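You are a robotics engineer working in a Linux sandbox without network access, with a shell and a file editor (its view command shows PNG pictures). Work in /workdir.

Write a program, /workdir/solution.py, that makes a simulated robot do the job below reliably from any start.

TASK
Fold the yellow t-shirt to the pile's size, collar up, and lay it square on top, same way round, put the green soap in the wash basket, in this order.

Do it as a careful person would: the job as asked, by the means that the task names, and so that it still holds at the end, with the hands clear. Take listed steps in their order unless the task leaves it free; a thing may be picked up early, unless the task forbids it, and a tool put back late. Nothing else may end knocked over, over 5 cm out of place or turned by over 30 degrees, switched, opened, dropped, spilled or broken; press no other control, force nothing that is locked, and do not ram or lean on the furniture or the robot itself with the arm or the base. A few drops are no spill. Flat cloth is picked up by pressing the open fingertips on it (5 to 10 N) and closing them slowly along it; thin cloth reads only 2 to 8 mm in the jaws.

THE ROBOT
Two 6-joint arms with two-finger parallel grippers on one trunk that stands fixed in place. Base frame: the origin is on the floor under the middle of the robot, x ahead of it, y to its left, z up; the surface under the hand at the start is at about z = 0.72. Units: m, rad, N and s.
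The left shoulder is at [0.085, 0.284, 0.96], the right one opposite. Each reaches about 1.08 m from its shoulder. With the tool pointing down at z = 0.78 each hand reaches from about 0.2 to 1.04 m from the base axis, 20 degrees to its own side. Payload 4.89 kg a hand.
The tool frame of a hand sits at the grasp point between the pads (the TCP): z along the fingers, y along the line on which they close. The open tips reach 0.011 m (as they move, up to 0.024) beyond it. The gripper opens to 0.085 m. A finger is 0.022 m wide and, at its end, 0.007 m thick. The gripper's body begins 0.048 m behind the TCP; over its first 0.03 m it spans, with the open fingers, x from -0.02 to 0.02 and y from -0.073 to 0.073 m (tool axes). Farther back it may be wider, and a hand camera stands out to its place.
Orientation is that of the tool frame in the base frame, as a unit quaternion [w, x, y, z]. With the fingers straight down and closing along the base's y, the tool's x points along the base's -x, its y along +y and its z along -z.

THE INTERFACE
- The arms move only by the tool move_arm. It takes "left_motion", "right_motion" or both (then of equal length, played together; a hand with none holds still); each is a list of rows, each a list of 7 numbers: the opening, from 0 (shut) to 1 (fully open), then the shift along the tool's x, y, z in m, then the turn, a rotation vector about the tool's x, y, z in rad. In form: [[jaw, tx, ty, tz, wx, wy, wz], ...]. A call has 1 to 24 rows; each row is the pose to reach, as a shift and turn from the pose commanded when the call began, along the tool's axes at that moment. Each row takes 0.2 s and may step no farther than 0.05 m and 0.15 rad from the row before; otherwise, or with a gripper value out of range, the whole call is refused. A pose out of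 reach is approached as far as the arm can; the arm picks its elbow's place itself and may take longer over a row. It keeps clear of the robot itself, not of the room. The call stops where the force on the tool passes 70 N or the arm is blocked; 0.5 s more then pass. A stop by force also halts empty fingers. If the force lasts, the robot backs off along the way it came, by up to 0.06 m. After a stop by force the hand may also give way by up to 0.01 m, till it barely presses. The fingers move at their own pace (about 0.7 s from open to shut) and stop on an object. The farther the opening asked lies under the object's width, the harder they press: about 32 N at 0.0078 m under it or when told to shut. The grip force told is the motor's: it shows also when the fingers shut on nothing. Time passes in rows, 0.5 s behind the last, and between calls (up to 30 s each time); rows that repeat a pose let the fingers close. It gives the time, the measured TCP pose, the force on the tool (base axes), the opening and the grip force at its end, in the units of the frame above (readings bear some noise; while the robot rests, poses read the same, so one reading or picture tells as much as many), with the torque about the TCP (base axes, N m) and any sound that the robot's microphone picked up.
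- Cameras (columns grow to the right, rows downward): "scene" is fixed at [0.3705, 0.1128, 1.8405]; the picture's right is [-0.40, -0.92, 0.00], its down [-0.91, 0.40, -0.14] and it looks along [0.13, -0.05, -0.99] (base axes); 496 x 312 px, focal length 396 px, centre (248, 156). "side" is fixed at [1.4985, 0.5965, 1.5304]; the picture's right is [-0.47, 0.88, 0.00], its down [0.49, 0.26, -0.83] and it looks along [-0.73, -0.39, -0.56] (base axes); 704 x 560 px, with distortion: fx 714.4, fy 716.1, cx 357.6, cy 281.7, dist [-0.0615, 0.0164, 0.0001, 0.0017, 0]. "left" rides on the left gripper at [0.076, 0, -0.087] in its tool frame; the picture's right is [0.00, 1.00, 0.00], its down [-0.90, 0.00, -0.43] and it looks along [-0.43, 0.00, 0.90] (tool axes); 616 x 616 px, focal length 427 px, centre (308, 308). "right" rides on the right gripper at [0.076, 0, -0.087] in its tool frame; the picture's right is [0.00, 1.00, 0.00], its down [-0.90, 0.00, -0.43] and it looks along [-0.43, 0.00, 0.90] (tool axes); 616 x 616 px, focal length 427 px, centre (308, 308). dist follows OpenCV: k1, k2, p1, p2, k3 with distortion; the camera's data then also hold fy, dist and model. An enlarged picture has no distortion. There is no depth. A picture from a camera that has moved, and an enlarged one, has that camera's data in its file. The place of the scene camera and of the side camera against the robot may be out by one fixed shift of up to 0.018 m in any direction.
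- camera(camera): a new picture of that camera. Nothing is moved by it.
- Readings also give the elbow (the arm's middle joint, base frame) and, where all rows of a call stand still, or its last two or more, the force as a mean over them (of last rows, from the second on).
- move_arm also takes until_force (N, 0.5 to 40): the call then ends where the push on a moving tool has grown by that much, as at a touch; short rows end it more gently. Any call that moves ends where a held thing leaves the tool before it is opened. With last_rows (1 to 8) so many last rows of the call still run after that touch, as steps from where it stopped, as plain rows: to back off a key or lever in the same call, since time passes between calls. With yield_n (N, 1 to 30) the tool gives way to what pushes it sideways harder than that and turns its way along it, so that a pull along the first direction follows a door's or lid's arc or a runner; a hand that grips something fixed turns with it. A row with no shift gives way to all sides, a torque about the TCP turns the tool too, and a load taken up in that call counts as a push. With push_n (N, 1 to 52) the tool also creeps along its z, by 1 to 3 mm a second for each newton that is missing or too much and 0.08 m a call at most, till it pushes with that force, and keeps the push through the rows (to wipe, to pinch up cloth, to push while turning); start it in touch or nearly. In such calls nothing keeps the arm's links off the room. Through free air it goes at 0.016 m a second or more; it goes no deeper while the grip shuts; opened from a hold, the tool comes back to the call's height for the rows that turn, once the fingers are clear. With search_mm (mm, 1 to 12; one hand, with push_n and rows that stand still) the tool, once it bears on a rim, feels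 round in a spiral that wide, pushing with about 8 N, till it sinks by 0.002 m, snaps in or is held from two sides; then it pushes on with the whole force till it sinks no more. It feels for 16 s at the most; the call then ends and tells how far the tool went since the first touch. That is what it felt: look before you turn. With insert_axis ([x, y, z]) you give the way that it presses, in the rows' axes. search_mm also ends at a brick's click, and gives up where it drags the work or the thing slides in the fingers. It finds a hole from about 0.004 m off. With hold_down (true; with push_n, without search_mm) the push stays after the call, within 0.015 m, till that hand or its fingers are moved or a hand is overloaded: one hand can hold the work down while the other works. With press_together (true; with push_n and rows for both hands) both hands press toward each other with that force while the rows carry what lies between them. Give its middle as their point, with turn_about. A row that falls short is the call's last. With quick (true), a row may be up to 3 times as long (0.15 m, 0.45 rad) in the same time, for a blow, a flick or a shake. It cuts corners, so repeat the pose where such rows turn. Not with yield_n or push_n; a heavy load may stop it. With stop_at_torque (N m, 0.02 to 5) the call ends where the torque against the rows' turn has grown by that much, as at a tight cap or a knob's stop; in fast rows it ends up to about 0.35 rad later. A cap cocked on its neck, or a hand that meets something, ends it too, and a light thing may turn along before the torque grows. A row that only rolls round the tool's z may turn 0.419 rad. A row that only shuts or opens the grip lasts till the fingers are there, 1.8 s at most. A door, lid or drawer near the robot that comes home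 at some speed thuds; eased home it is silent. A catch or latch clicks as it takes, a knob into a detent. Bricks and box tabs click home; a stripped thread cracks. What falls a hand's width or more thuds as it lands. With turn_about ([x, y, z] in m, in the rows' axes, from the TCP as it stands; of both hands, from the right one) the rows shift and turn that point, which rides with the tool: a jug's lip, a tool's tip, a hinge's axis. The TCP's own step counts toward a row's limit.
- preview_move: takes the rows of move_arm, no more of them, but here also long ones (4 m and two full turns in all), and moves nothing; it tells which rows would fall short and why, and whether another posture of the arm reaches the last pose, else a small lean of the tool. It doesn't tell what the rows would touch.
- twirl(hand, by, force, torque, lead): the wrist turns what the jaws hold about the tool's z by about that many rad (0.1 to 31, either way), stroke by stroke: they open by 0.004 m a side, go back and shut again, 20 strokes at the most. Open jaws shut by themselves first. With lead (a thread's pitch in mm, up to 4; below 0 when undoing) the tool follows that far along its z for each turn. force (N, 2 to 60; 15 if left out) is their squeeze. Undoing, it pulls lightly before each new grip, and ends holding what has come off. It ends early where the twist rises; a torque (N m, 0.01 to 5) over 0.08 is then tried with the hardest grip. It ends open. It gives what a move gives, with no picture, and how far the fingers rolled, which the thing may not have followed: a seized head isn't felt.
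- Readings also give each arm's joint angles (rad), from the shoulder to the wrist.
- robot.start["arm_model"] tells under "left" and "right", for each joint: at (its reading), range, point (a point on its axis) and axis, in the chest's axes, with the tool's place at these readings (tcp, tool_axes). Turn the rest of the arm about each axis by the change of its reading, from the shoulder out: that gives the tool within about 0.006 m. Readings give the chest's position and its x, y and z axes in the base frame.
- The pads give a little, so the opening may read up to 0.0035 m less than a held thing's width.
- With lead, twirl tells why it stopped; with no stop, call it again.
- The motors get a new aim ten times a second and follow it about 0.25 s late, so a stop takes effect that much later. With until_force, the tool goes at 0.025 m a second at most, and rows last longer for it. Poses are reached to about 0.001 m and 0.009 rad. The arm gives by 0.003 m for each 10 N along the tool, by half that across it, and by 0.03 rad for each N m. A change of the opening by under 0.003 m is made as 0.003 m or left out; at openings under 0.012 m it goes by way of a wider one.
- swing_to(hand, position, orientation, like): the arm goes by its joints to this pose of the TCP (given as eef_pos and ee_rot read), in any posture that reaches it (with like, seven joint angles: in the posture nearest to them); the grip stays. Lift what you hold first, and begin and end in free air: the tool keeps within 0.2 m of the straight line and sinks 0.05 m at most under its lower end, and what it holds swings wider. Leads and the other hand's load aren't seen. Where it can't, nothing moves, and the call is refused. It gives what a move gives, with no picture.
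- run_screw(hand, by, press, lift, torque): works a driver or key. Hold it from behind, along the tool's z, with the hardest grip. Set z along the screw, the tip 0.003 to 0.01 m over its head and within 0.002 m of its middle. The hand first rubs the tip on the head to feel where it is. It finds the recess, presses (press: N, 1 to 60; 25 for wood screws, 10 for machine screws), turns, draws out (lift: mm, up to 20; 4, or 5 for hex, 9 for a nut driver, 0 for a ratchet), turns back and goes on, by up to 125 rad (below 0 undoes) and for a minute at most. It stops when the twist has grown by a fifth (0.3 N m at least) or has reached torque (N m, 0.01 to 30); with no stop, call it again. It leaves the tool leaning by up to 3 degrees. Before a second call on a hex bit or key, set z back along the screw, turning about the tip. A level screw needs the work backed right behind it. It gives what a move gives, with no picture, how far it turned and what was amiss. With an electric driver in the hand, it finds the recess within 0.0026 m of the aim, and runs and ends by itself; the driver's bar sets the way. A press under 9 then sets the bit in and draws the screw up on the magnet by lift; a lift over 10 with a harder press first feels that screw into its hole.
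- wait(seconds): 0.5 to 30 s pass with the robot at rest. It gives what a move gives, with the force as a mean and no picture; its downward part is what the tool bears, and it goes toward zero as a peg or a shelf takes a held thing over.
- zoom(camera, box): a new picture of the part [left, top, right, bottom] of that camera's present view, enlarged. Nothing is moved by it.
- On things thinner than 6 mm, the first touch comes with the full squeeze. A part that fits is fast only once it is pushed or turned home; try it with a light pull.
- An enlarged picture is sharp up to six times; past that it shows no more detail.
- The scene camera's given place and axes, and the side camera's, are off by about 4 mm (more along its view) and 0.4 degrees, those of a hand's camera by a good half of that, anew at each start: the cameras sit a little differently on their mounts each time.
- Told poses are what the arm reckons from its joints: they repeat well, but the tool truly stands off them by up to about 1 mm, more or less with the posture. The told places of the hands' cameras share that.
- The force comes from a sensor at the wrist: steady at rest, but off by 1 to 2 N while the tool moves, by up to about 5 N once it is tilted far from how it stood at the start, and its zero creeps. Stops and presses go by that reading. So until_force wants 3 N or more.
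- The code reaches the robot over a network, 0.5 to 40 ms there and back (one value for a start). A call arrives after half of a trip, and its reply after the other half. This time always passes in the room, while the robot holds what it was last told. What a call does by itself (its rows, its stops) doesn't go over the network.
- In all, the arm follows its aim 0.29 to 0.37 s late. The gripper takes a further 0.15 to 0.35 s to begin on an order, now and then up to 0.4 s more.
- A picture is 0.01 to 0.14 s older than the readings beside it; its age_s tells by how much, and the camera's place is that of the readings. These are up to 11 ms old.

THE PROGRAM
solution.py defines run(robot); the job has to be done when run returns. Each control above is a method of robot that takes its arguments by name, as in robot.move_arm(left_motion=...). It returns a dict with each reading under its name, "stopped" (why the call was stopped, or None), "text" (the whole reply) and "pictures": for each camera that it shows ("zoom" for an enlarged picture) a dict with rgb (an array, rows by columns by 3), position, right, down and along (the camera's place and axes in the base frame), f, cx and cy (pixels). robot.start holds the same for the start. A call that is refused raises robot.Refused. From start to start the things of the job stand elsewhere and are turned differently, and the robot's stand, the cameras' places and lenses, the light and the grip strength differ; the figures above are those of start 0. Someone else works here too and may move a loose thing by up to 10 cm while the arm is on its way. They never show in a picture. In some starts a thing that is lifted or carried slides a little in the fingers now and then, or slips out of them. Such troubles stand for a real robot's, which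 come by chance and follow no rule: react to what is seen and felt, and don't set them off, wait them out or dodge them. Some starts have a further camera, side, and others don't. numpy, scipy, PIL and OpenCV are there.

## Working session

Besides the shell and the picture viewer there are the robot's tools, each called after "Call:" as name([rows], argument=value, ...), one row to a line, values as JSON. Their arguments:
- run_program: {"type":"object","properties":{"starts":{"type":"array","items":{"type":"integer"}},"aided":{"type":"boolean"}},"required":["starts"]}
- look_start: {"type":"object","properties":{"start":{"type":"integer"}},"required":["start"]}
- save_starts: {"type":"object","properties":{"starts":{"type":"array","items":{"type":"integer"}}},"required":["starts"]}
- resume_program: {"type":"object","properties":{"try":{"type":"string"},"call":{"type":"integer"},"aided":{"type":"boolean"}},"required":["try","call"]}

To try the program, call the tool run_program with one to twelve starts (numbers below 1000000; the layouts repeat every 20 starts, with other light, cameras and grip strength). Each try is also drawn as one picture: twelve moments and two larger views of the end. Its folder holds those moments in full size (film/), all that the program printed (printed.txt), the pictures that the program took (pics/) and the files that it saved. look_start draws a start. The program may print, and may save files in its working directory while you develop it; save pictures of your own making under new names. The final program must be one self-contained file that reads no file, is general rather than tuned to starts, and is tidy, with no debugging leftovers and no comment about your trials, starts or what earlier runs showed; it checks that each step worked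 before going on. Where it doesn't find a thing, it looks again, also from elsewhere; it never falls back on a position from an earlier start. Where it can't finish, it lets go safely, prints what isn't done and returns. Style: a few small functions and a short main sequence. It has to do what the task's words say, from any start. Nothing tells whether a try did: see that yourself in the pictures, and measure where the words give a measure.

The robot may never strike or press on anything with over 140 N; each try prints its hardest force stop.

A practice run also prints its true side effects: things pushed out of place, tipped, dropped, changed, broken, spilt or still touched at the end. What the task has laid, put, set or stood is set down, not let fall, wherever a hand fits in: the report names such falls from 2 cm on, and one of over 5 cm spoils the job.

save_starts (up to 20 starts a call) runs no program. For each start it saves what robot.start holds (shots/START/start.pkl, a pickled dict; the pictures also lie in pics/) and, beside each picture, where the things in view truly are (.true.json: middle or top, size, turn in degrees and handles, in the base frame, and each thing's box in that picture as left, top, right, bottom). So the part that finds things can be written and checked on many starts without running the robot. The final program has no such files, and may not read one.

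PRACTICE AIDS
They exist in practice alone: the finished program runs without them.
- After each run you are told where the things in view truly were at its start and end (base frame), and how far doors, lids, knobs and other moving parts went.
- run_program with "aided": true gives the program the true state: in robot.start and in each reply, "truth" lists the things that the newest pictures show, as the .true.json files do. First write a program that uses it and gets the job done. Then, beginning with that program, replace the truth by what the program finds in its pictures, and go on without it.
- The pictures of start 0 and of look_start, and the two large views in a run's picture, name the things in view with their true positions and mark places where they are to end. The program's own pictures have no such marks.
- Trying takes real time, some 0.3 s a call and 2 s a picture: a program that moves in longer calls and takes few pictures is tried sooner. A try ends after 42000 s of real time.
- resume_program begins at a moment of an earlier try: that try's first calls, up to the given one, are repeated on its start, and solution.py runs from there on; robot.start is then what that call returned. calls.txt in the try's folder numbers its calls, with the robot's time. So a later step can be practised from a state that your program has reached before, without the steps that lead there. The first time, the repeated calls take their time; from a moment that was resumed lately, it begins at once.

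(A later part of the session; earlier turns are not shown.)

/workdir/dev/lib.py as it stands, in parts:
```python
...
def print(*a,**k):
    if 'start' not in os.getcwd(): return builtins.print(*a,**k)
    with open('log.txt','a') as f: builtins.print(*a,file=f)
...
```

```bash
cd /workdir; cat runs/016_*/printed.txt; python dev/strip.py 016; python dev/meas.py 016 | sed 's/pile seen.*| //'; for d in runs/016_*; do echo -n "${d#*start} "; awk '{printf "%s", substr($4,1,1)} END{print ""}' $d/calls.txt | tr m . ; done
```

```text
7000 len 439 [[-85, 83], [-82, 81], [-80, 81], [-81, 81], [-81, 81], [-83, 86]]
7001 len 437 [[-91, 89], [-87, 86], [-85, 86], [-85, 85], [-84, 85], [-87, 86]]
7007 len 441 [[-94, 91], [-93, 90], [-90, 90], [-89, 89], [-88, 88], [-91, 89]]
7008 len 438 [[-89, 110], [-88, 96], [-85, 84], [-84, 84], [-85, 84], [-87, 86]]
7009 len 438 [[-89, 86], [-86, 87], [-87, 87], [-88, 87], [-87, 87], [-88, 90]]
7012 len 441 [[-91, 86], [-87, 86], [-87, 88], [-88, 87], [-88, 87], [-90, 90]]
7013 len 434 [[-87, 85], [-85, 85], [-82, 82], [-82, 81], [-80, 80], [-79, 83]]
7015 len 439 [[-90, 85], [-87, 85], [-85, 86], [-85, 86], [-86, 86], [-91, 89]]
7016 len 438 [[-85, 80], [-82, 81], [-79, 81], [-83, 82], [-84, 82], [-86, 87]]
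7017 len 434 [[-84, 108], [-82, 90], [-82, 83], [-84, 83], [-84, 84], [-86, 87]]
7019 len 438 [[-82, 86], [-82, 85], [-83, 83], [-85, 82], [-84, 84], [-85, 90]]
7036 len 438 [[-87, 86], [-86, 85], [-86, 86], [-85, 85], [-85, 85], [-88, 87]]
7000 stack u [-112, 117] v [-98, 94] size [228, 193] yaw 0.8 spans [[-85, 80], [-89, 87], [-97, 94]] fill 0.86 pile 0.90 over 3
7001 stack u [-116, 112] v [-90, 99] size [229, 190] yaw 0.5 spans [[-81, 86], [-85, 94], [-90, 99]] fill 0.88 pile 0.90 over 5
7007 stack u [-123, 107] v [-103, 91] size [229, 194] yaw -0.2 spans [[-93, 84], [-97, 87], [-103, 91]] fill 0.89 pile 0.90 over 9
7008 stack u [-114, 112] v [-105, 83] size [226, 188] yaw -0.9 spans [[-88, 75], [-95, 80], [-105, 83]] fill 0.87 pile 0.90 over 10
7009 stack u [-116, 117] v [-93, 101] size [233, 193] yaw 1.6 spans [[-86, 90], [-86, 97], [-89, 101]] fill 0.89 pile 0.90 over 7
7012 stack u [-112, 122] v [-93, 107] size [233, 201] yaw 3.0 spans [[-86, 89], [-90, 99], [-92, 107]] fill 0.88 pile 0.90 over 13
7013 stack u [-114, 117] v [-99, 90] size [230, 188] yaw -1.3 spans [[-85, 77], [-88, 83], [-98, 90]] fill 0.86 pile 0.91 over 4
7015 stack u [-113, 116] v [-102, 99] size [228, 201] yaw -0.3 spans [[-83, 85], [-97, 86], [-102, 98]] fill 0.84 pile 0.90 over 7
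7016 stack u [-114, 110] v [-100, 97] size [223, 197] yaw 0.4 spans [[-83, 84], [-91, 90], [-100, 97]] fill 0.86 pile 0.90 over 5
7017 stack u [-114, 114] v [-103, 83] size [227, 187] yaw -2.2 spans [[-86, 80], [-98, 80], [-103, 83]] fill 0.88 pile 0.90 over 9
7019 stack u [-112, 117] v [-92, 100] size [226, 192] yaw 3.2 spans [[-87, 79], [-90, 95], [-92, 99]] fill 0.88 pile 0.90 over 5
7036 stack u [-117, 112] v [-102, 98] size [228, 201] yaw 1.1 spans [[-84, 83], [-94, 89], [-102, 98]] fill 0.85 pile 0.90 over 8
7000 p.cp.c...p.cp.c.........p.c.........p.cp.c.pppppp...w........p.cp.cp.cp.c..c......p.cp.cp..c........p.cp.c.
7001 p.cp.c...p.cp.cp.c.........p.c.........p.cp.c.pppppp..........p.cp.cp.cp.cp.c..c......p.cp.cp..c........p.cp.c.
7007 p.cp.c...p.cp.cp.c.........p.c.........p.cp.c.pppppppppp..........p.cp.cp.cp.c..c.......p.cp.cp..c........p.cp.c.
7008 p.c...p.cp.cp.cp.c.........p.c.........p.cp.c.pppppp..........p.cp.cp.cp.c..c......p.cp.cp..c........p.cp.c.
7009 p.cp.c...p.cp.cp.c.........p.c.........p.cp.c.pp..........p.cp.cp.cp.cpp.c..c.......p.cp.cp..c........p.cp.c.
7012 p.c...p.cp.c.........p.c.........p.cp.c.pppp..........p.cp.cp.cpp.c..c......p.cp.cp..c.p.cp.cp.cp..c........p.cp.c.
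7013 p.cp.c...p.cp.cp.c.........p.c.........p.cp.c.ppppp..........p.cp.cp.cp.cp.c..c.......p.cp.cp..c........p.cp.c.
7015 p.c...p.cp.cp.c.........p.c.........p.cp.c.pppp..........p.cp.cp.cp.c..c.......p.cp.cp..c........p.cp.c.
7016 p.c...p.cp.cp.c.........p.c.........p.cp.c.pppp..........p.cp.cp.cp.cp.c..c......p.cp.cp..c........p.cp.c.
7017 p.cp.c...p.cp.cp.c.........p.c.........p.cp.c.ppppppppp..........p.cp.cp.cp.cp.c..c.......p.cp.cp..c........p.cp.c.
7019 p.cp.c...p.cp.cp.c.........p.c.........p.cp.c.ppppp..........p.cp.cp.cp.cp.c..c......p.cp.cp..c........p.cp.c.
7036 p.c...p.cp.c.........p.c.........p.cp.c.pppp..........p.cp.cp.cp.cp.c..c......p.cp.cp..c........p.cp.c.
```

View /workdir/dev/v.png

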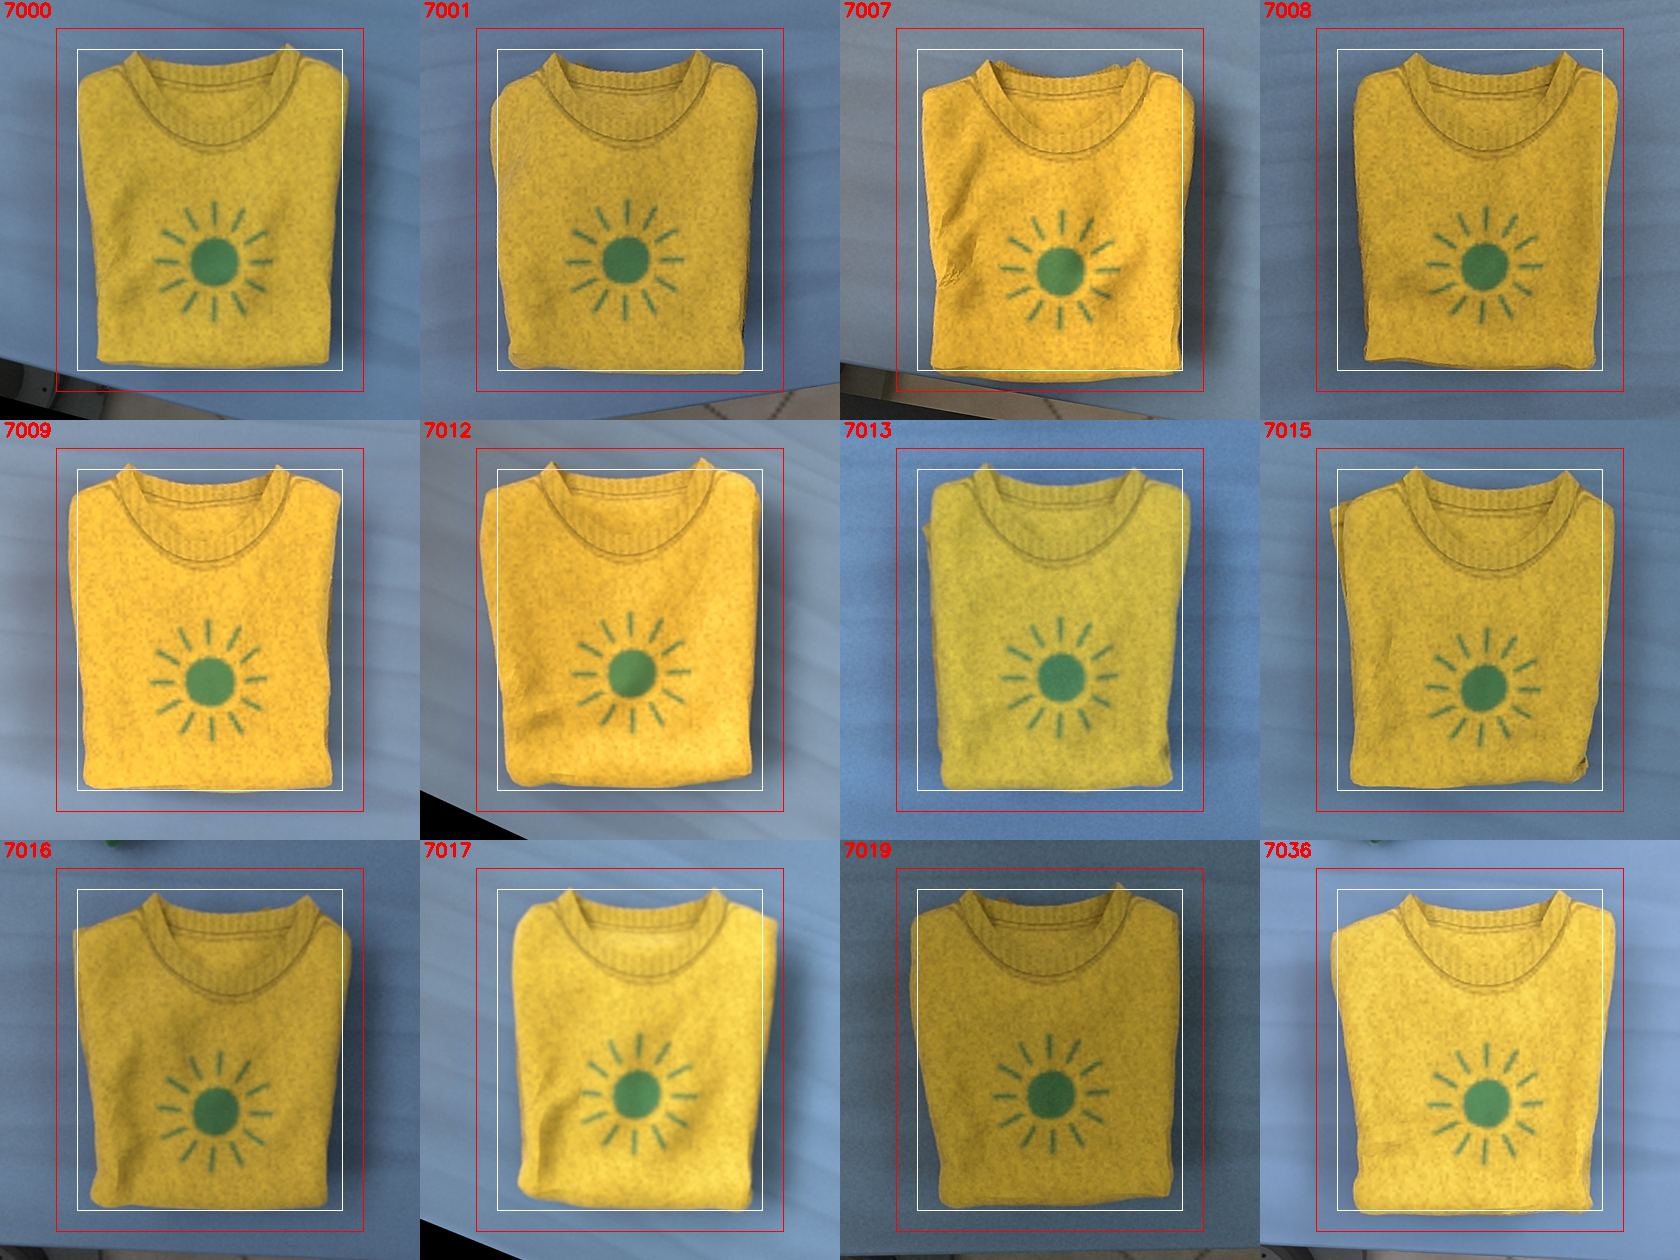

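```bash
cd /workdir; cmp dev/main.py solution.py && awk 'length>110{print FNR": "length}' solution.py; grep -n '#' solution.py | grep -v -- '-----'; python - <<'EOF'
import ast,re
s=open('/workdir/solution.py').read(); t=ast.parse(s)
names=[n.name for n in ast.walk(t) if isinstance(n,(ast.FunctionDef,ast.ClassDef))]+[x.id for n in t.body if isinstance(n,ast.Assign) for x in n.targets]
print('unused:',[n for n in names if len(re.findall(r'\b'+n+r'\b',s))<2])
print('file/truth use:',re.findall(r'open\(|truth|pickle|json|imwrite',s))
EOF
sed -n '/^def set_down/,$p' solution.py
```

```text
18:TABLE = 0.72          # height of the table top
19:OPEN = 0.085          # widest opening of the jaws
20:TIPS = 0.024          # how far the nearly shut fingers reach beyond the TCP
21:CAMERA = np.array([0.076, 0.0, -0.087])   # a hand camera's place in the tool frame
22:SHEET = 0.0016        # what one pinched sheet of cloth reads in the jaws
23:SIDE_PINCH = 0.045    # opening from which a side fold is pinched up
24:SIDE_PRESS = 8.0      # and the force on the fingertips meanwhile
25:HALF_PINCH = 0.06     # the same for the fold across the strip
27:HALF_APART = 0.046    # each hand's distance from the middle of the strip at that fold
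28:HALF_LEAN = 0.14      # and its outward lean, which keeps the wrists apart
29:SPRING = 0.018        # how much wider the side folds become as they relax
30:TAPER = 0.95          # the strip narrows to the hem, so that the hem half stays hidden under the other
33:LEEWAY = 0.05         # room kept under the carried soap, which may slide down in the fingers
208:        if colour == 'yellow' or masks['yellow'][around].mean() < 0.6:     # else it is a print on a shirt
347:    radius = 2 * line - SIDE_PINCH / 2      # it swings up about the left fold, which has to stay down
unused: ['run']
file/truth use: []
def set_down(arms, hand, soap, via, spot, height):
    """Carries the soap low to `via`, on to `spot` at `height`, and sets it down.

    False if it slipped out on the way, or came down on a rim and was taken back to `via`.
    """
    via, spot = Frame(via, soap.frame.yaw), Frame(spot, soap.frame.yaw)
    route = [(soap.frame, LEEWAY), (via, LEEWAY), (via, height), (spot, height)]
    carried = not arms.try_move(*({hand: place.pose(0, 0, z)} for place, z in route), step=0.035)
    if arms.holds(hand):
        arms.lower([hand])
    if arms.holds(hand) and arms.tips(hand) > BASKET_HEIGHT - 0.005:
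        carried = False
        arms.try_move({hand: spot.pose(0, 0, height)}, {hand: via.pose(0, 0, height)}, step=0.035)
        arms.lower([hand])
    carried = carried and arms.holds(hand)
    arms.grip([hand], [min(soap.width + 0.022, OPEN)])
    return carried


def move_soap(arms, hand, soap, basket, pile, relay):
    """One go at the soap under the open fingers; True if it was set down in the basket."""
    here, goal = soap.frame.origin, basket.frame.origin
    if not grasp(arms, hand, soap):
        obstacle = min(goal, pile.frame.origin, key=lambda point: np.linalg.norm(point - here))
        way = direction(here, goal) if lies_in(basket, soap) else direction(obstacle, here)
        draw_clear(arms, hand, soap, way)
    elif hand == 'left':
        before_rim = goal + direction(goal, here) * min(np.linalg.norm(goal - here), 0.27)
        return set_down(arms, hand, soap, before_rim, goal, BASKET_HEIGHT + LEEWAY + 0.01)
    else:
        u, v = pile.frame.local(here)
        past_pile = pile.frame.base([max(u, pile.length / 2 + 0.09), v])
        set_down(arms, hand, soap, past_pile, relay, LEEWAY)
    return False


def put_soap_in_basket(arms, pile, relay):
    """The left hand sets the soap in the basket; what it cannot reach, the right brings to `relay`."""
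    here, goal, set_in = VIEWPOINTS[2], VIEWPOINTS[3], False
    for _ in range(10):
        basket, soap = find_basket(arms, goal), find_soap(arms, here)
        here, goal = soap.frame.origin, basket.frame.origin
        if set_in and lies_in(basket, soap):
            return
        left_reaches = here[1] > -0.13 and arms.reaches({'left': soap.frame.pose(0, 0, 0.005)})
        hand = 'left' if left_reaches else 'right'
        if hover_over(arms, hand, soap):
            set_in = move_soap(arms, hand, soap, basket, pile, relay)
        here = arms.pose(hand).position[:2]
        arms.move({hand: drawn_back(arms.pose(hand), 0.12)})
    raise Unfinished('the soap could not be carried to the basket')


# ---------------------------------------------------------------- the job

def let_go_safely(arms):
    """Lowers what is held until it touches, opens the hands and takes them away."""
    holding = [hand for hand in HANDS if arms.jaw[hand] == 0.0 and arms.holds(hand)]
    if holding:
        arms.lower(holding, 0.01)
    arms.grip(HANDS, [OPEN])
    arms.try_move({hand: drawn_back(arms.pose(hand), 0.1) for hand in HANDS})
    arms.try_move({hand: aside(hand) for hand in HANDS})


def run(robot):
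    arms = Arms(robot)
    to_do = ['folding the t-shirt onto the pile', 'putting the soap in the wash basket']
    try:
        pile = measure_pile(arms)
        shirt = fit_shirt(find_cloth(arms, VIEWPOINTS[0]))
        strip = fold_sides(arms, shirt, pile.width)
        pile = find_pile(arms, pile.frame.origin, pile.height)
        fold_onto_pile(arms, strip, pile)
        check_stack(arms, pile)
        to_do.pop(0)
        put_soap_in_basket(arms, pile, np.array([0.7, shirt.frame.origin[1]]))
        arms.move({hand: aside(hand) for hand in HANDS})
    except (Unfinished, robot.Refused) as reason:
        print(f'Not done: {" and ".join(to_do)} ({reason}).')
        let_go_safely(arms)
```

Call:
run_program(starts=[8002,8003,8004,8005,8006,8010,8011,8014,8018,8027,8033,8040])

```text
start 8002: the program ran to its end; ended at 178 s after 114 calls; force stops 0; side effects: none; picture: runs/017_start8002/film.png
truly, at the start (base frame, m): yellow t-shirt middle [0.584, -0.011, 0.722], its own corners (two of the hem, then the upper outer ends) [[0.347, 0.148, 0.722], [0.358, -0.185, 0.722], [0.707, -0.259, 0.723], [0.69, 0.245, 0.723]], the middle of its top edge [0.787, -0.004, 0.722], 100% lying open; green soap middle [0.747, -0.363, 0.738], turned -34.0 degrees; wash basket top [0.64, 0.38, 0.726], turned -90.0 degrees; wash basket middle [0.64, 0.38, 0.75], turned -90.0 degrees; folded yellow t-shirt middle [0.465, -0.451, 0.751], turned -113.0 degrees; folded yellow t-shirt middle [0.47, -0.457, 0.73], turned -115.0 degrees
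truly, at the end (base frame, m): yellow t-shirt middle [0.452, -0.444, 0.774], its own corners (two of the hem, then the upper outer ends) [[0.555, -0.453, 0.77], [0.528, -0.502, 0.769], [0.523, -0.413, 0.779], [0.477, -0.491, 0.77]], the middle of its top edge [0.557, -0.487, 0.763], 28% lying open; green soap middle [0.64, 0.382, 0.744], turned -32.0 degrees; wash basket top [0.64, 0.38, 0.726], turned -90.0 degrees; folded yellow t-shirt middle [0.465, -0.451, 0.751], turned -113.0 degrees; folded yellow t-shirt middle [0.47, -0.457, 0.73], turned -115.0 degrees; wash basket middle [0.64, 0.38, 0.75], turned -90.0 degrees

start 8003: the program ran to its end; ended at 178 s after 99 calls; force stops 0; side effects: none; picture: runs/017_start8003/film.png
truly, at the start (base frame, m): yellow t-shirt middle [0.563, -0.014, 0.722], its own corners (two of the hem, then the upper outer ends) [[0.333, 0.154, 0.722], [0.33, -0.179, 0.722], [0.676, -0.267, 0.723], [0.68, 0.237, 0.723]], the middle of its top edge [0.766, -0.015, 0.722], 100% lying open; green soap middle [0.743, -0.336, 0.738], turned -96.0 degrees; wash basket top [0.64, 0.38, 0.726], turned -90.0 degrees; wash basket middle [0.64, 0.38, 0.75], turned -90.0 degrees; folded yellow t-shirt middle [0.498, -0.425, 0.751], turned -113.0 degrees; folded yellow t-shirt middle [0.503, -0.432, 0.73], turned -116.0 degrees
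truly, at the end (base frame, m): yellow t-shirt middle [0.486, -0.418, 0.775], its own corners (two of the hem, then the upper outer ends) [[0.59, -0.439, 0.765], [0.554, -0.473, 0.769], [0.551, -0.381, 0.781], [0.509, -0.455, 0.769]], the middle of its top edge [0.592, -0.46, 0.763], 27% lying open; green soap middle [0.637, 0.38, 0.744], turned -95.0 degrees; wash basket top [0.64, 0.38, 0.726], turned -90.0 degrees; folded yellow t-shirt middle [0.498, -0.425, 0.751], turned -113.0 degrees; folded yellow t-shirt middle [0.503, -0.432, 0.73], turned -116.0 degrees; wash basket middle [0.64, 0.38, 0.75], turned -90.0 degrees

start 8004: the program ran to its end; ended at 178 s after 111 calls; force stops 0; side effects: none; picture: runs/017_start8004/film.png
truly, at the start (base frame, m): yellow t-shirt middle [0.499, 0.043, 0.722], its own corners (two of the hem, then the upper outer ends) [[0.268, 0.21, 0.722], [0.267, -0.123, 0.722], [0.613, -0.21, 0.723], [0.614, 0.295, 0.723]], the middle of its top edge [0.702, 0.043, 0.722], 100% lying open; green soap middle [0.636, -0.355, 0.738], turned -80.0 degrees; wash basket top [0.59, 0.43, 0.726], turned -90.0 degrees; wash basket middle [0.59, 0.43, 0.75], turned -90.0 degrees; folded yellow t-shirt middle [0.407, -0.399, 0.751], turned -91.0 degrees; folded yellow t-shirt middle [0.417, -0.409, 0.73], turned -94.0 degrees
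truly, at the end (base frame, m): yellow t-shirt middle [0.397, -0.399, 0.773], its own corners (two of the hem, then the upper outer ends) [[0.494, -0.38, 0.767], [0.488, -0.426, 0.771], [0.457, -0.357, 0.776], [0.443, -0.422, 0.77]], the middle of its top edge [0.509, -0.41, 0.763], 27% lying open; green soap middle [0.587, 0.43, 0.744], turned -80.0 degrees; wash basket top [0.59, 0.43, 0.726], turned -90.0 degrees; folded yellow t-shirt middle [0.407, -0.399, 0.751], turned -91.0 degrees; wash basket middle [0.59, 0.43, 0.75], turned -90.0 degrees; folded yellow t-shirt middle [0.417, -0.409, 0.73], turned -94.0 degrees

start 8005: the program ran to its end; ended at 196 s after 127 calls; force stops 0; side effects: none; picture: runs/017_start8005/film.png
truly, at the start (base frame, m): yellow t-shirt middle [0.603, -0.056, 0.722], its own corners (two of the hem, then the upper outer ends) [[0.372, 0.111, 0.722], [0.371, -0.222, 0.722], [0.717, -0.309, 0.723], [0.718, 0.196, 0.723]], the middle of its top edge [0.806, -0.057, 0.722], 100% lying open; green soap middle [0.859, -0.45, 0.738], turned 48.0 degrees; wash basket top [0.69, 0.33, 0.726], turned -90.0 degrees; wash basket middle [0.69, 0.33, 0.75], turned -90.0 degrees; folded yellow t-shirt middle [0.514, -0.459, 0.751], turned -91.0 degrees; folded yellow t-shirt middle [0.525, -0.469, 0.73], turned -94.0 degrees
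truly, at the end (base frame, m): yellow t-shirt middle [0.499, -0.462, 0.775], its own corners (two of the hem, then the upper outer ends) [[0.593, -0.464, 0.772], [0.604, -0.513, 0.768], [0.535, -0.395, 0.779], [0.537, -0.468, 0.767]], the middle of its top edge [0.611, -0.461, 0.766], 27% lying open; green soap middle [0.689, 0.328, 0.744], turned 49.0 degrees; wash basket top [0.69, 0.33, 0.726], turned -90.0 degrees; folded yellow t-shirt middle [0.514, -0.459, 0.751], turned -91.0 degrees; folded yellow t-shirt middle [0.525, -0.469, 0.73], turned -94.0 degrees; wash basket middle [0.69, 0.33, 0.75], turned -90.0 degrees

start 8006: the program ran to its end; ended at 177 s after 111 calls; force stops 0; side effects: none; picture: runs/017_start8006/film.png
truly, at the start (base frame, m): yellow t-shirt middle [0.628, -0.055, 0.722], its own corners (two of the hem, then the upper outer ends) [[0.398, 0.114, 0.722], [0.395, -0.219, 0.722], [0.74, -0.309, 0.723], [0.745, 0.196, 0.723]], the middle of its top edge [0.831, -0.057, 0.722], 100% lying open; green soap middle [0.809, -0.52, 0.738], turned -113.0 degrees; wash basket top [0.69, 0.33, 0.726], turned -90.0 degrees; wash basket middle [0.69, 0.33, 0.75], turned -90.0 degrees; folded yellow t-shirt middle [0.574, -0.497, 0.751], turned -81.0 degrees; folded yellow t-shirt middle [0.587, -0.498, 0.73], turned -84.0 degrees
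truly, at the end (base frame, m): yellow t-shirt middle [0.561, -0.496, 0.777], its own corners (two of the hem, then the upper outer ends) [[0.642, -0.473, 0.768], [0.648, -0.502, 0.774], [0.602, -0.441, 0.783], [0.605, -0.497, 0.766]], the middle of its top edge [0.673, -0.477, 0.763], 28% lying open; green soap middle [0.69, 0.332, 0.744], turned -113.0 degrees; wash basket top [0.69, 0.33, 0.726], turned -90.0 degrees; folded yellow t-shirt middle [0.574, -0.497, 0.751], turned -81.0 degrees; folded yellow t-shirt middle [0.587, -0.498, 0.73], turned -84.0 degrees; wash basket middle [0.69, 0.33, 0.75], turned -90.0 degrees

start 8010: the program ran to its end; ended at 179 s after 104 calls; force stops 0; side effects: none; picture: runs/017_start8010/film.png
truly, at the start (base frame, m): yellow t-shirt middle [0.601, -0.02, 0.722], its own corners (two of the hem, then the upper outer ends) [[0.37, 0.147, 0.722], [0.37, -0.186, 0.722], [0.716, -0.272, 0.723], [0.716, 0.232, 0.723]], the middle of its top edge [0.804, -0.02, 0.722], 100% lying open; green soap middle [0.73, -0.393, 0.738], turned -100.0 degrees; wash basket top [0.69, 0.38, 0.726], turned -90.0 degrees; wash basket middle [0.69, 0.38, 0.75], turned -90.0 degrees; folded yellow t-shirt middle [0.492, -0.407, 0.751], turned -101.0 degrees; folded yellow t-shirt middle [0.5, -0.421, 0.73], turned -103.0 degrees
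truly, at the end (base frame, m): yellow t-shirt middle [0.48, -0.406, 0.774], its own corners (two of the hem, then the upper outer ends) [[0.578, -0.39, 0.774], [0.553, -0.443, 0.77], [0.544, -0.364, 0.781], [0.533, -0.428, 0.774]], the middle of its top edge [0.59, -0.435, 0.763], 29% lying open; green soap middle [0.691, 0.381, 0.744], turned -100.0 degrees; wash basket top [0.69, 0.38, 0.726], turned -90.0 degrees; folded yellow t-shirt middle [0.492, -0.407, 0.751], turned -101.0 degrees; folded yellow t-shirt middle [0.5, -0.421, 0.73], turned -103.0 degrees; wash basket middle [0.69, 0.38, 0.75], turned -90.0 degrees

start 8011: the program ran to its end; ended at 184 s after 105 calls; force stops 0; side effects: none; picture: runs/017_start8011/film.png
truly, at the start (base frame, m): yellow t-shirt middle [0.569, -0.014, 0.722], its own corners (two of the hem, then the upper outer ends) [[0.341, 0.156, 0.722], [0.335, -0.177, 0.722], [0.679, -0.268, 0.723], [0.688, 0.236, 0.723]], the middle of its top edge [0.772, -0.018, 0.722], 100% lying open; green soap middle [0.697, -0.388, 0.738], turned -60.0 degrees; wash basket top [0.69, 0.38, 0.726], turned -90.0 degrees; wash basket middle [0.69, 0.38, 0.75], turned -90.0 degrees; folded yellow t-shirt middle [0.485, -0.448, 0.751], turned -82.0 degrees; folded yellow t-shirt middle [0.499, -0.45, 0.73], turned -85.0 degrees
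truly, at the end (base frame, m): yellow t-shirt middle [0.478, -0.445, 0.774], its own corners (two of the hem, then the upper outer ends) [[0.559, -0.391, 0.773], [0.555, -0.457, 0.769], [0.549, -0.407, 0.778], [0.528, -0.46, 0.78]], the middle of its top edge [0.592, -0.445, 0.763], 30% lying open; green soap middle [0.691, 0.38, 0.744], turned -61.0 degrees; wash basket top [0.69, 0.38, 0.726], turned -90.0 degrees; folded yellow t-shirt middle [0.485, -0.448, 0.751], turned -82.0 degrees; folded yellow t-shirt middle [0.499, -0.45, 0.73], turned -85.0 degrees; wash basket middle [0.69, 0.38, 0.75], turned -90.0 degrees

start 8014: the program ran to its end; ended at 187 s after 122 calls; force stops 0; side effects: none; picture: runs/017_start8014/film.png
truly, at the start (base frame, m): yellow t-shirt middle [0.501, 0.08, 0.722], its own corners (two of the hem, then the upper outer ends) [[0.27, 0.247, 0.722], [0.27, -0.086, 0.722], [0.616, -0.172, 0.723], [0.616, 0.332, 0.723]], the middle of its top edge [0.704, 0.08, 0.722], 100% lying open; green soap middle [0.739, -0.18, 0.738], turned 24.0 degrees; wash basket top [0.59, 0.48, 0.726], turned -90.0 degrees; wash basket middle [0.59, 0.48, 0.75], turned -90.0 degrees; folded yellow t-shirt middle [0.513, -0.348, 0.751], turned -80.0 degrees; folded yellow t-shirt middle [0.526, -0.347, 0.73], turned -83.0 degrees
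truly, at the end (base frame, m): yellow t-shirt middle [0.5, -0.347, 0.774], its own corners (two of the hem, then the upper outer ends) [[0.586, -0.3, 0.769], [0.612, -0.393, 0.768], [0.531, -0.28, 0.776], [0.56, -0.368, 0.767]], the middle of its top edge [0.614, -0.325, 0.763], 28% lying open; green soap middle [0.59, 0.48, 0.744], turned 24.0 degrees; wash basket top [0.59, 0.48, 0.726], turned -90.0 degrees; folded yellow t-shirt middle [0.513, -0.348, 0.751], turned -80.0 degrees; wash basket middle [0.59, 0.48, 0.75], turned -90.0 degrees; folded yellow t-shirt middle [0.526, -0.347, 0.73], turned -83.0 degrees

start 8018: the program ran to its end; ended at 209 s after 129 calls; force stops 0; side effects: none; picture: runs/017_start8018/film.png
truly, at the start (base frame, m): yellow t-shirt middle [0.551, 0.03, 0.722], its own corners (two of the hem, then the upper outer ends) [[0.32, 0.197, 0.722], [0.32, -0.136, 0.722], [0.666, -0.222, 0.723], [0.666, 0.282, 0.723]], the middle of its top edge [0.754, 0.03, 0.722], 100% lying open; green soap middle [0.754, -0.318, 0.738], turned -105.0 degrees; wash basket top [0.64, 0.43, 0.726], turned -90.0 degrees; wash basket middle [0.64, 0.43, 0.75], turned -90.0 degrees; folded yellow t-shirt middle [0.448, -0.385, 0.751], turned -85.0 degrees; folded yellow t-shirt middle [0.461, -0.389, 0.73], turned -88.0 degrees
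truly, at the end (base frame, m): yellow t-shirt middle [0.437, -0.383, 0.774], its own corners (two of the hem, then the upper outer ends) [[0.531, -0.311, 0.767], [0.533, -0.402, 0.769], [0.485, -0.33, 0.777], [0.487, -0.388, 0.77]], the middle of its top edge [0.553, -0.376, 0.763], 28% lying open; green soap middle [0.641, 0.43, 0.744], turned -105.0 degrees; wash basket top [0.64, 0.43, 0.726], turned -90.0 degrees; folded yellow t-shirt middle [0.448, -0.385, 0.751], turned -85.0 degrees; folded yellow t-shirt middle [0.461, -0.389, 0.73], turned -88.0 degrees; wash basket middle [0.64, 0.43, 0.75], turned -90.0 degrees

start 8027: the program ran to its end; ended at 174 s after 115 calls; force stops 0; side effects: none; picture: runs/017_start8027/film.png
truly, at the start (base frame, m): yellow t-shirt middle [0.451, -0.07, 0.722], its own corners (two of the hem, then the upper outer ends) [[0.22, 0.097, 0.722], [0.22, -0.236, 0.722], [0.566, -0.322, 0.723], [0.566, 0.182, 0.723]], the middle of its top edge [0.654, -0.07, 0.722], 100% lying open; green soap middle [0.708, -0.349, 0.738], turned 144.0 degrees; wash basket top [0.54, 0.33, 0.726], turned -90.0 degrees; wash basket middle [0.54, 0.33, 0.75], turned -90.0 degrees; folded yellow t-shirt middle [0.331, -0.493, 0.751], turned -80.0 degrees; folded yellow t-shirt middle [0.344, -0.493, 0.73], turned -83.0 degrees
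truly, at the end (base frame, m): yellow t-shirt middle [0.314, -0.497, 0.774], its own corners (two of the hem, then the upper outer ends) [[0.411, -0.432, 0.773], [0.377, -0.517, 0.772], [0.421, -0.509, 0.763], [0.29, -0.411, 0.771]], the middle of its top edge [0.426, -0.425, 0.77], 29% lying open; green soap middle [0.539, 0.332, 0.744], turned 144.0 degrees; wash basket top [0.54, 0.33, 0.726], turned -90.0 degrees; wash basket middle [0.54, 0.33, 0.75], turned -90.0 degrees; folded yellow t-shirt middle [0.331, -0.493, 0.751], turned -80.0 degrees; folded yellow t-shirt middle [0.344, -0.493, 0.73], turned -83.0 degrees

start 8033: the program ran to its end; ended at 199 s after 125 calls; force stops 0; side effects: none; picture: runs/017_start8033/film.png
truly, at the start (base frame, m): yellow t-shirt middle [0.601, -0.07, 0.722], its own corners (two of the hem, then the upper outer ends) [[0.37, 0.097, 0.722], [0.37, -0.236, 0.722], [0.716, -0.322, 0.723], [0.716, 0.182, 0.723]], the middle of its top edge [0.804, -0.07, 0.722], 100% lying open; green soap middle [0.733, -0.42, 0.738], turned 163.0 degrees; wash basket top [0.69, 0.33, 0.726], turned -90.0 degrees; wash basket middle [0.69, 0.33, 0.75], turned -90.0 degrees; folded yellow t-shirt middle [0.505, -0.437, 0.751], turned -89.0 degrees; folded yellow t-shirt middle [0.516, -0.444, 0.73], turned -92.0 degrees
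truly, at the end (base frame, m): yellow t-shirt middle [0.492, -0.431, 0.773], its own corners (two of the hem, then the upper outer ends) [[0.589, -0.406, 0.768], [0.589, -0.456, 0.771], [0.533, -0.371, 0.776], [0.54, -0.438, 0.766]], the middle of its top edge [0.607, -0.43, 0.763], 27% lying open; green soap middle [0.688, 0.33, 0.744], turned 163.0 degrees; wash basket top [0.69, 0.33, 0.726], turned -90.0 degrees; folded yellow t-shirt middle [0.505, -0.437, 0.751], turned -89.0 degrees; folded yellow t-shirt middle [0.516, -0.444, 0.73], turned -92.0 degrees; wash basket middle [0.69, 0.33, 0.75], turned -90.0 degrees

start 8040: the program ran to its end; ended at 185 s after 119 calls; force stops 0; side effects: none; picture: runs/017_start8040/film.png
truly, at the start (base frame, m): yellow t-shirt middle [0.53, 0.043, 0.722], its own corners (two of the hem, then the upper outer ends) [[0.302, 0.213, 0.722], [0.296, -0.119, 0.722], [0.64, -0.211, 0.723], [0.649, 0.293, 0.723]], the middle of its top edge [0.733, 0.039, 0.722], 100% lying open; green soap middle [0.661, -0.288, 0.738], turned -152.0 degrees; wash basket top [0.59, 0.43, 0.726], turned -90.0 degrees; wash basket middle [0.59, 0.43, 0.75], turned -90.0 degrees; folded yellow t-shirt middle [0.391, -0.33, 0.751], turned -75.0 degrees; folded yellow t-shirt middle [0.405, -0.329, 0.73], turned -78.0 degrees
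truly, at the end (base frame, m): yellow t-shirt middle [0.372, -0.334, 0.775], its own corners (two of the hem, then the upper outer ends) [[0.459, -0.278, 0.769], [0.47, -0.338, 0.769], [0.399, -0.269, 0.78], [0.41, -0.338, 0.776]], the middle of its top edge [0.48, -0.302, 0.763], 27% lying open; green soap middle [0.591, 0.43, 0.744], turned -153.0 degrees; wash basket top [0.59, 0.43, 0.726], turned -90.0 degrees; wash basket middle [0.59, 0.43, 0.75], turned -90.0 degrees; folded yellow t-shirt middle [0.391, -0.33, 0.751], turned -75.0 degrees; folded yellow t-shirt middle [0.405, -0.329, 0.73], turned -78.0 degrees
```

```bash
cd /workdir; cmp dev/main.py solution.py; grep . runs/017_*/printed.txt; python dev/strip.py 017; cp dev/v.png dev/v1.png; python dev/meas.py 017 | sed 's/pile seen.*| //'; for d in runs/017_*; do echo -n "${d#*start} "; awk '{printf "%s", substr($4,1,1)} END{print ""}' $d/calls.txt | tr m . ; done
```

```text
8002 len 438 [[-88, 88], [-87, 87], [-85, 87], [-87, 86], [-87, 87], [-87, 89]]
8003 len 440 [[-94, 90], [-88, 88], [-85, 86], [-84, 84], [-82, 83], [-84, 83]]
8004 len 437 [[-96, 90], [-90, 87], [-87, 87], [-84, 85], [-84, 84], [-87, 84]]
8005 len 437 [[-95, 90], [-93, 91], [-89, 91], [-86, 88], [-87, 86], [-88, 88]]
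8006 len 433 [[-91, 88], [-89, 90], [-88, 89], [-90, 86], [-88, 88], [-84, 91]]
8010 len 440 [[-86, 85], [-84, 85], [-85, 85], [-86, 85], [-87, 86], [-91, 91]]
8011 len 437 [[-90, 86], [-87, 87], [-87, 88], [-88, 88], [-89, 89], [-91, 92]]
8014 len 435 [[-89, 86], [-86, 87], [-86, 87], [-87, 84], [-86, 86], [-87, 89]]
8018 len 433 [[-92, 89], [-89, 87], [-86, 86], [-84, 84], [-84, 83], [-86, 85]]
8027 len 433 [[-81, 82], [-82, 84], [-86, 85], [-87, 88], [-84, 87], [-79, 81]]
8033 len 441 [[-93, 90], [-88, 88], [-86, 86], [-85, 85], [-84, 83], [-87, 86]]
8040 len 439 [[-92, 90], [-92, 91], [-91, 92], [-90, 90], [-89, 88], [-89, 91]]
8002 stack u [-122, 113] v [-94, 101] size [233, 196] yaw 1.0 spans [[-85, 88], [-89, 97], [-94, 101]] fill 0.87 pile 0.90 over 7
8003 stack u [-121, 111] v [-89, 92] size [233, 181] yaw 0.9 spans [[-81, 85], [-87, 90], [-89, 91]] fill 0.89 pile 0.90 over 7
8004 stack u [-112, 114] v [-104, 95] size [225, 198] yaw -1.5 spans [[-79, 86], [-93, 90], [-102, 95]] fill 0.86 pile 0.90 over 9
8005 stack u [-121, 107] v [-98, 85] size [227, 183] yaw -0.8 spans [[-92, 82], [-96, 84], [-98, 85]] fill 0.91 pile 0.91 over 6
8006 stack u [-120, 110] v [-94, 98] size [230, 192] yaw 0.1 spans [[-86, 83], [-92, 95], [-93, 98]] fill 0.89 pile 0.90 over 6
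8010 stack u [-121, 113] v [-103, 104] size [232, 207] yaw 2.5 spans [[-93, 84], [-97, 100], [-103, 101]] fill 0.87 pile 0.90 over 9
8011 stack u [-115, 121] v [-103, 113] size [234, 215] yaw -1.6 spans [[-75, 102], [-92, 104], [-102, 112]] fill 0.84 pile 0.90 over 18
8014 stack u [-120, 112] v [-105, 103] size [231, 208] yaw 1.5 spans [[-83, 83], [-88, 95], [-105, 102]] fill 0.82 pile 0.90 over 10
8018 stack u [-116, 119] v [-94, 101] size [236, 194] yaw 1.2 spans [[-82, 87], [-87, 95], [-94, 100]] fill 0.87 pile 0.91 over 6
8027 stack u [-123, 120] v [-102, 96] size [241, 192] yaw -4.2 spans [[-85, 91], [-93, 95], [-102, 89]] fill 0.88 pile 0.90 over 9
8033 stack u [-119, 117] v [-88, 105] size [232, 195] yaw 2.8 spans [[-83, 88], [-84, 99], [-87, 104]] fill 0.87 pile 0.90 over 11
8040 stack u [-128, 107] v [-94, 103] size [233, 197] yaw 2.3 spans [[-91, 87], [-92, 97], [-94, 103]] fill 0.89 pile 0.90 over 14
8002 p.c...p.cp.c.........p.c.........p.cp.c.pppppppp..........p.cp.cp.c..c.p.cp.cp.c..c......p.cp.cp..c........p.cp.c.
8003 p.c...p.cp.c.........p.c.........p.cp.c.pppppp..........p.cp.cp.c..c......p.cp.cp..c........p.cp.c.
8004 p.c...p.cp.cp.c.........p.c.........p.cp.c.pppppp..........p.cp.cp.cp.cp.c..c...w..p.cp.cp.cp..c........p.cp.c.
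8005 p.cp.c...p.cp.cp.c.........p.c.........p.cp.c.pppppp...w........p.cp.cp.cp.cp.c..c.p.cpp.cp.c..c......p.cp.cp..c........p.cp.c.
8006 p.cp.c...p.cp.cp.c.........p.c.........p.cp.c.pppppp..........p.cp.cp.cp.cp.c..c......p.cp.cp..c........p.cp.c.
8010 p.c...p.cp.c.........p.c.........p.cp.c.ppppp..........p.cp.cp.cp.cp.c..c......p.cp.cp..c........p.cp.c.
8011 p.c...p.cp.c.........p.c.........p.cp.c.ppppp..........p.cp.cp.cp.cp.c..c.......p.cp.cp..c........p.cp.c.
8014 p.cp.c...p.cp.cp.c.........p.c.........p.cp.c.pppp..........p.cp.cp.cp.cp.c..c.p.cp.cp.c..c......p.cp.cp..c........p.cp.c.
8018 p.c...p.cp.c.........p.c.........p.cp.c.pppp..........p.cp.cp.c..c.p.cp.cp.c..c...w..p.cp.cp.c..c.......p.cp.cp..c........p.cp.c.
8027 p.cp.c...p.cp.cp.c.........p.c.........p.cp.c.pppppppppp..........p.cp.cp.cp.cp.c..c......p.cp.cp..c........p.cp.c.
8033 p.cp.c...p.cp.cp.c.........p.c.........p.cp.c.ppppp..........p.cp.cp.cp.cp.c..c.......p.cp.cp..c.p.cp.cp.cp..c........p.cp.c.
8040 p.cp.c...p.cp.c.........p.c.........p.cp.c.pppppp..........p.cp.cp.cp.c..c......p.cp.cp..c.p.cp.cp.cp..c........p.cp.c.
```

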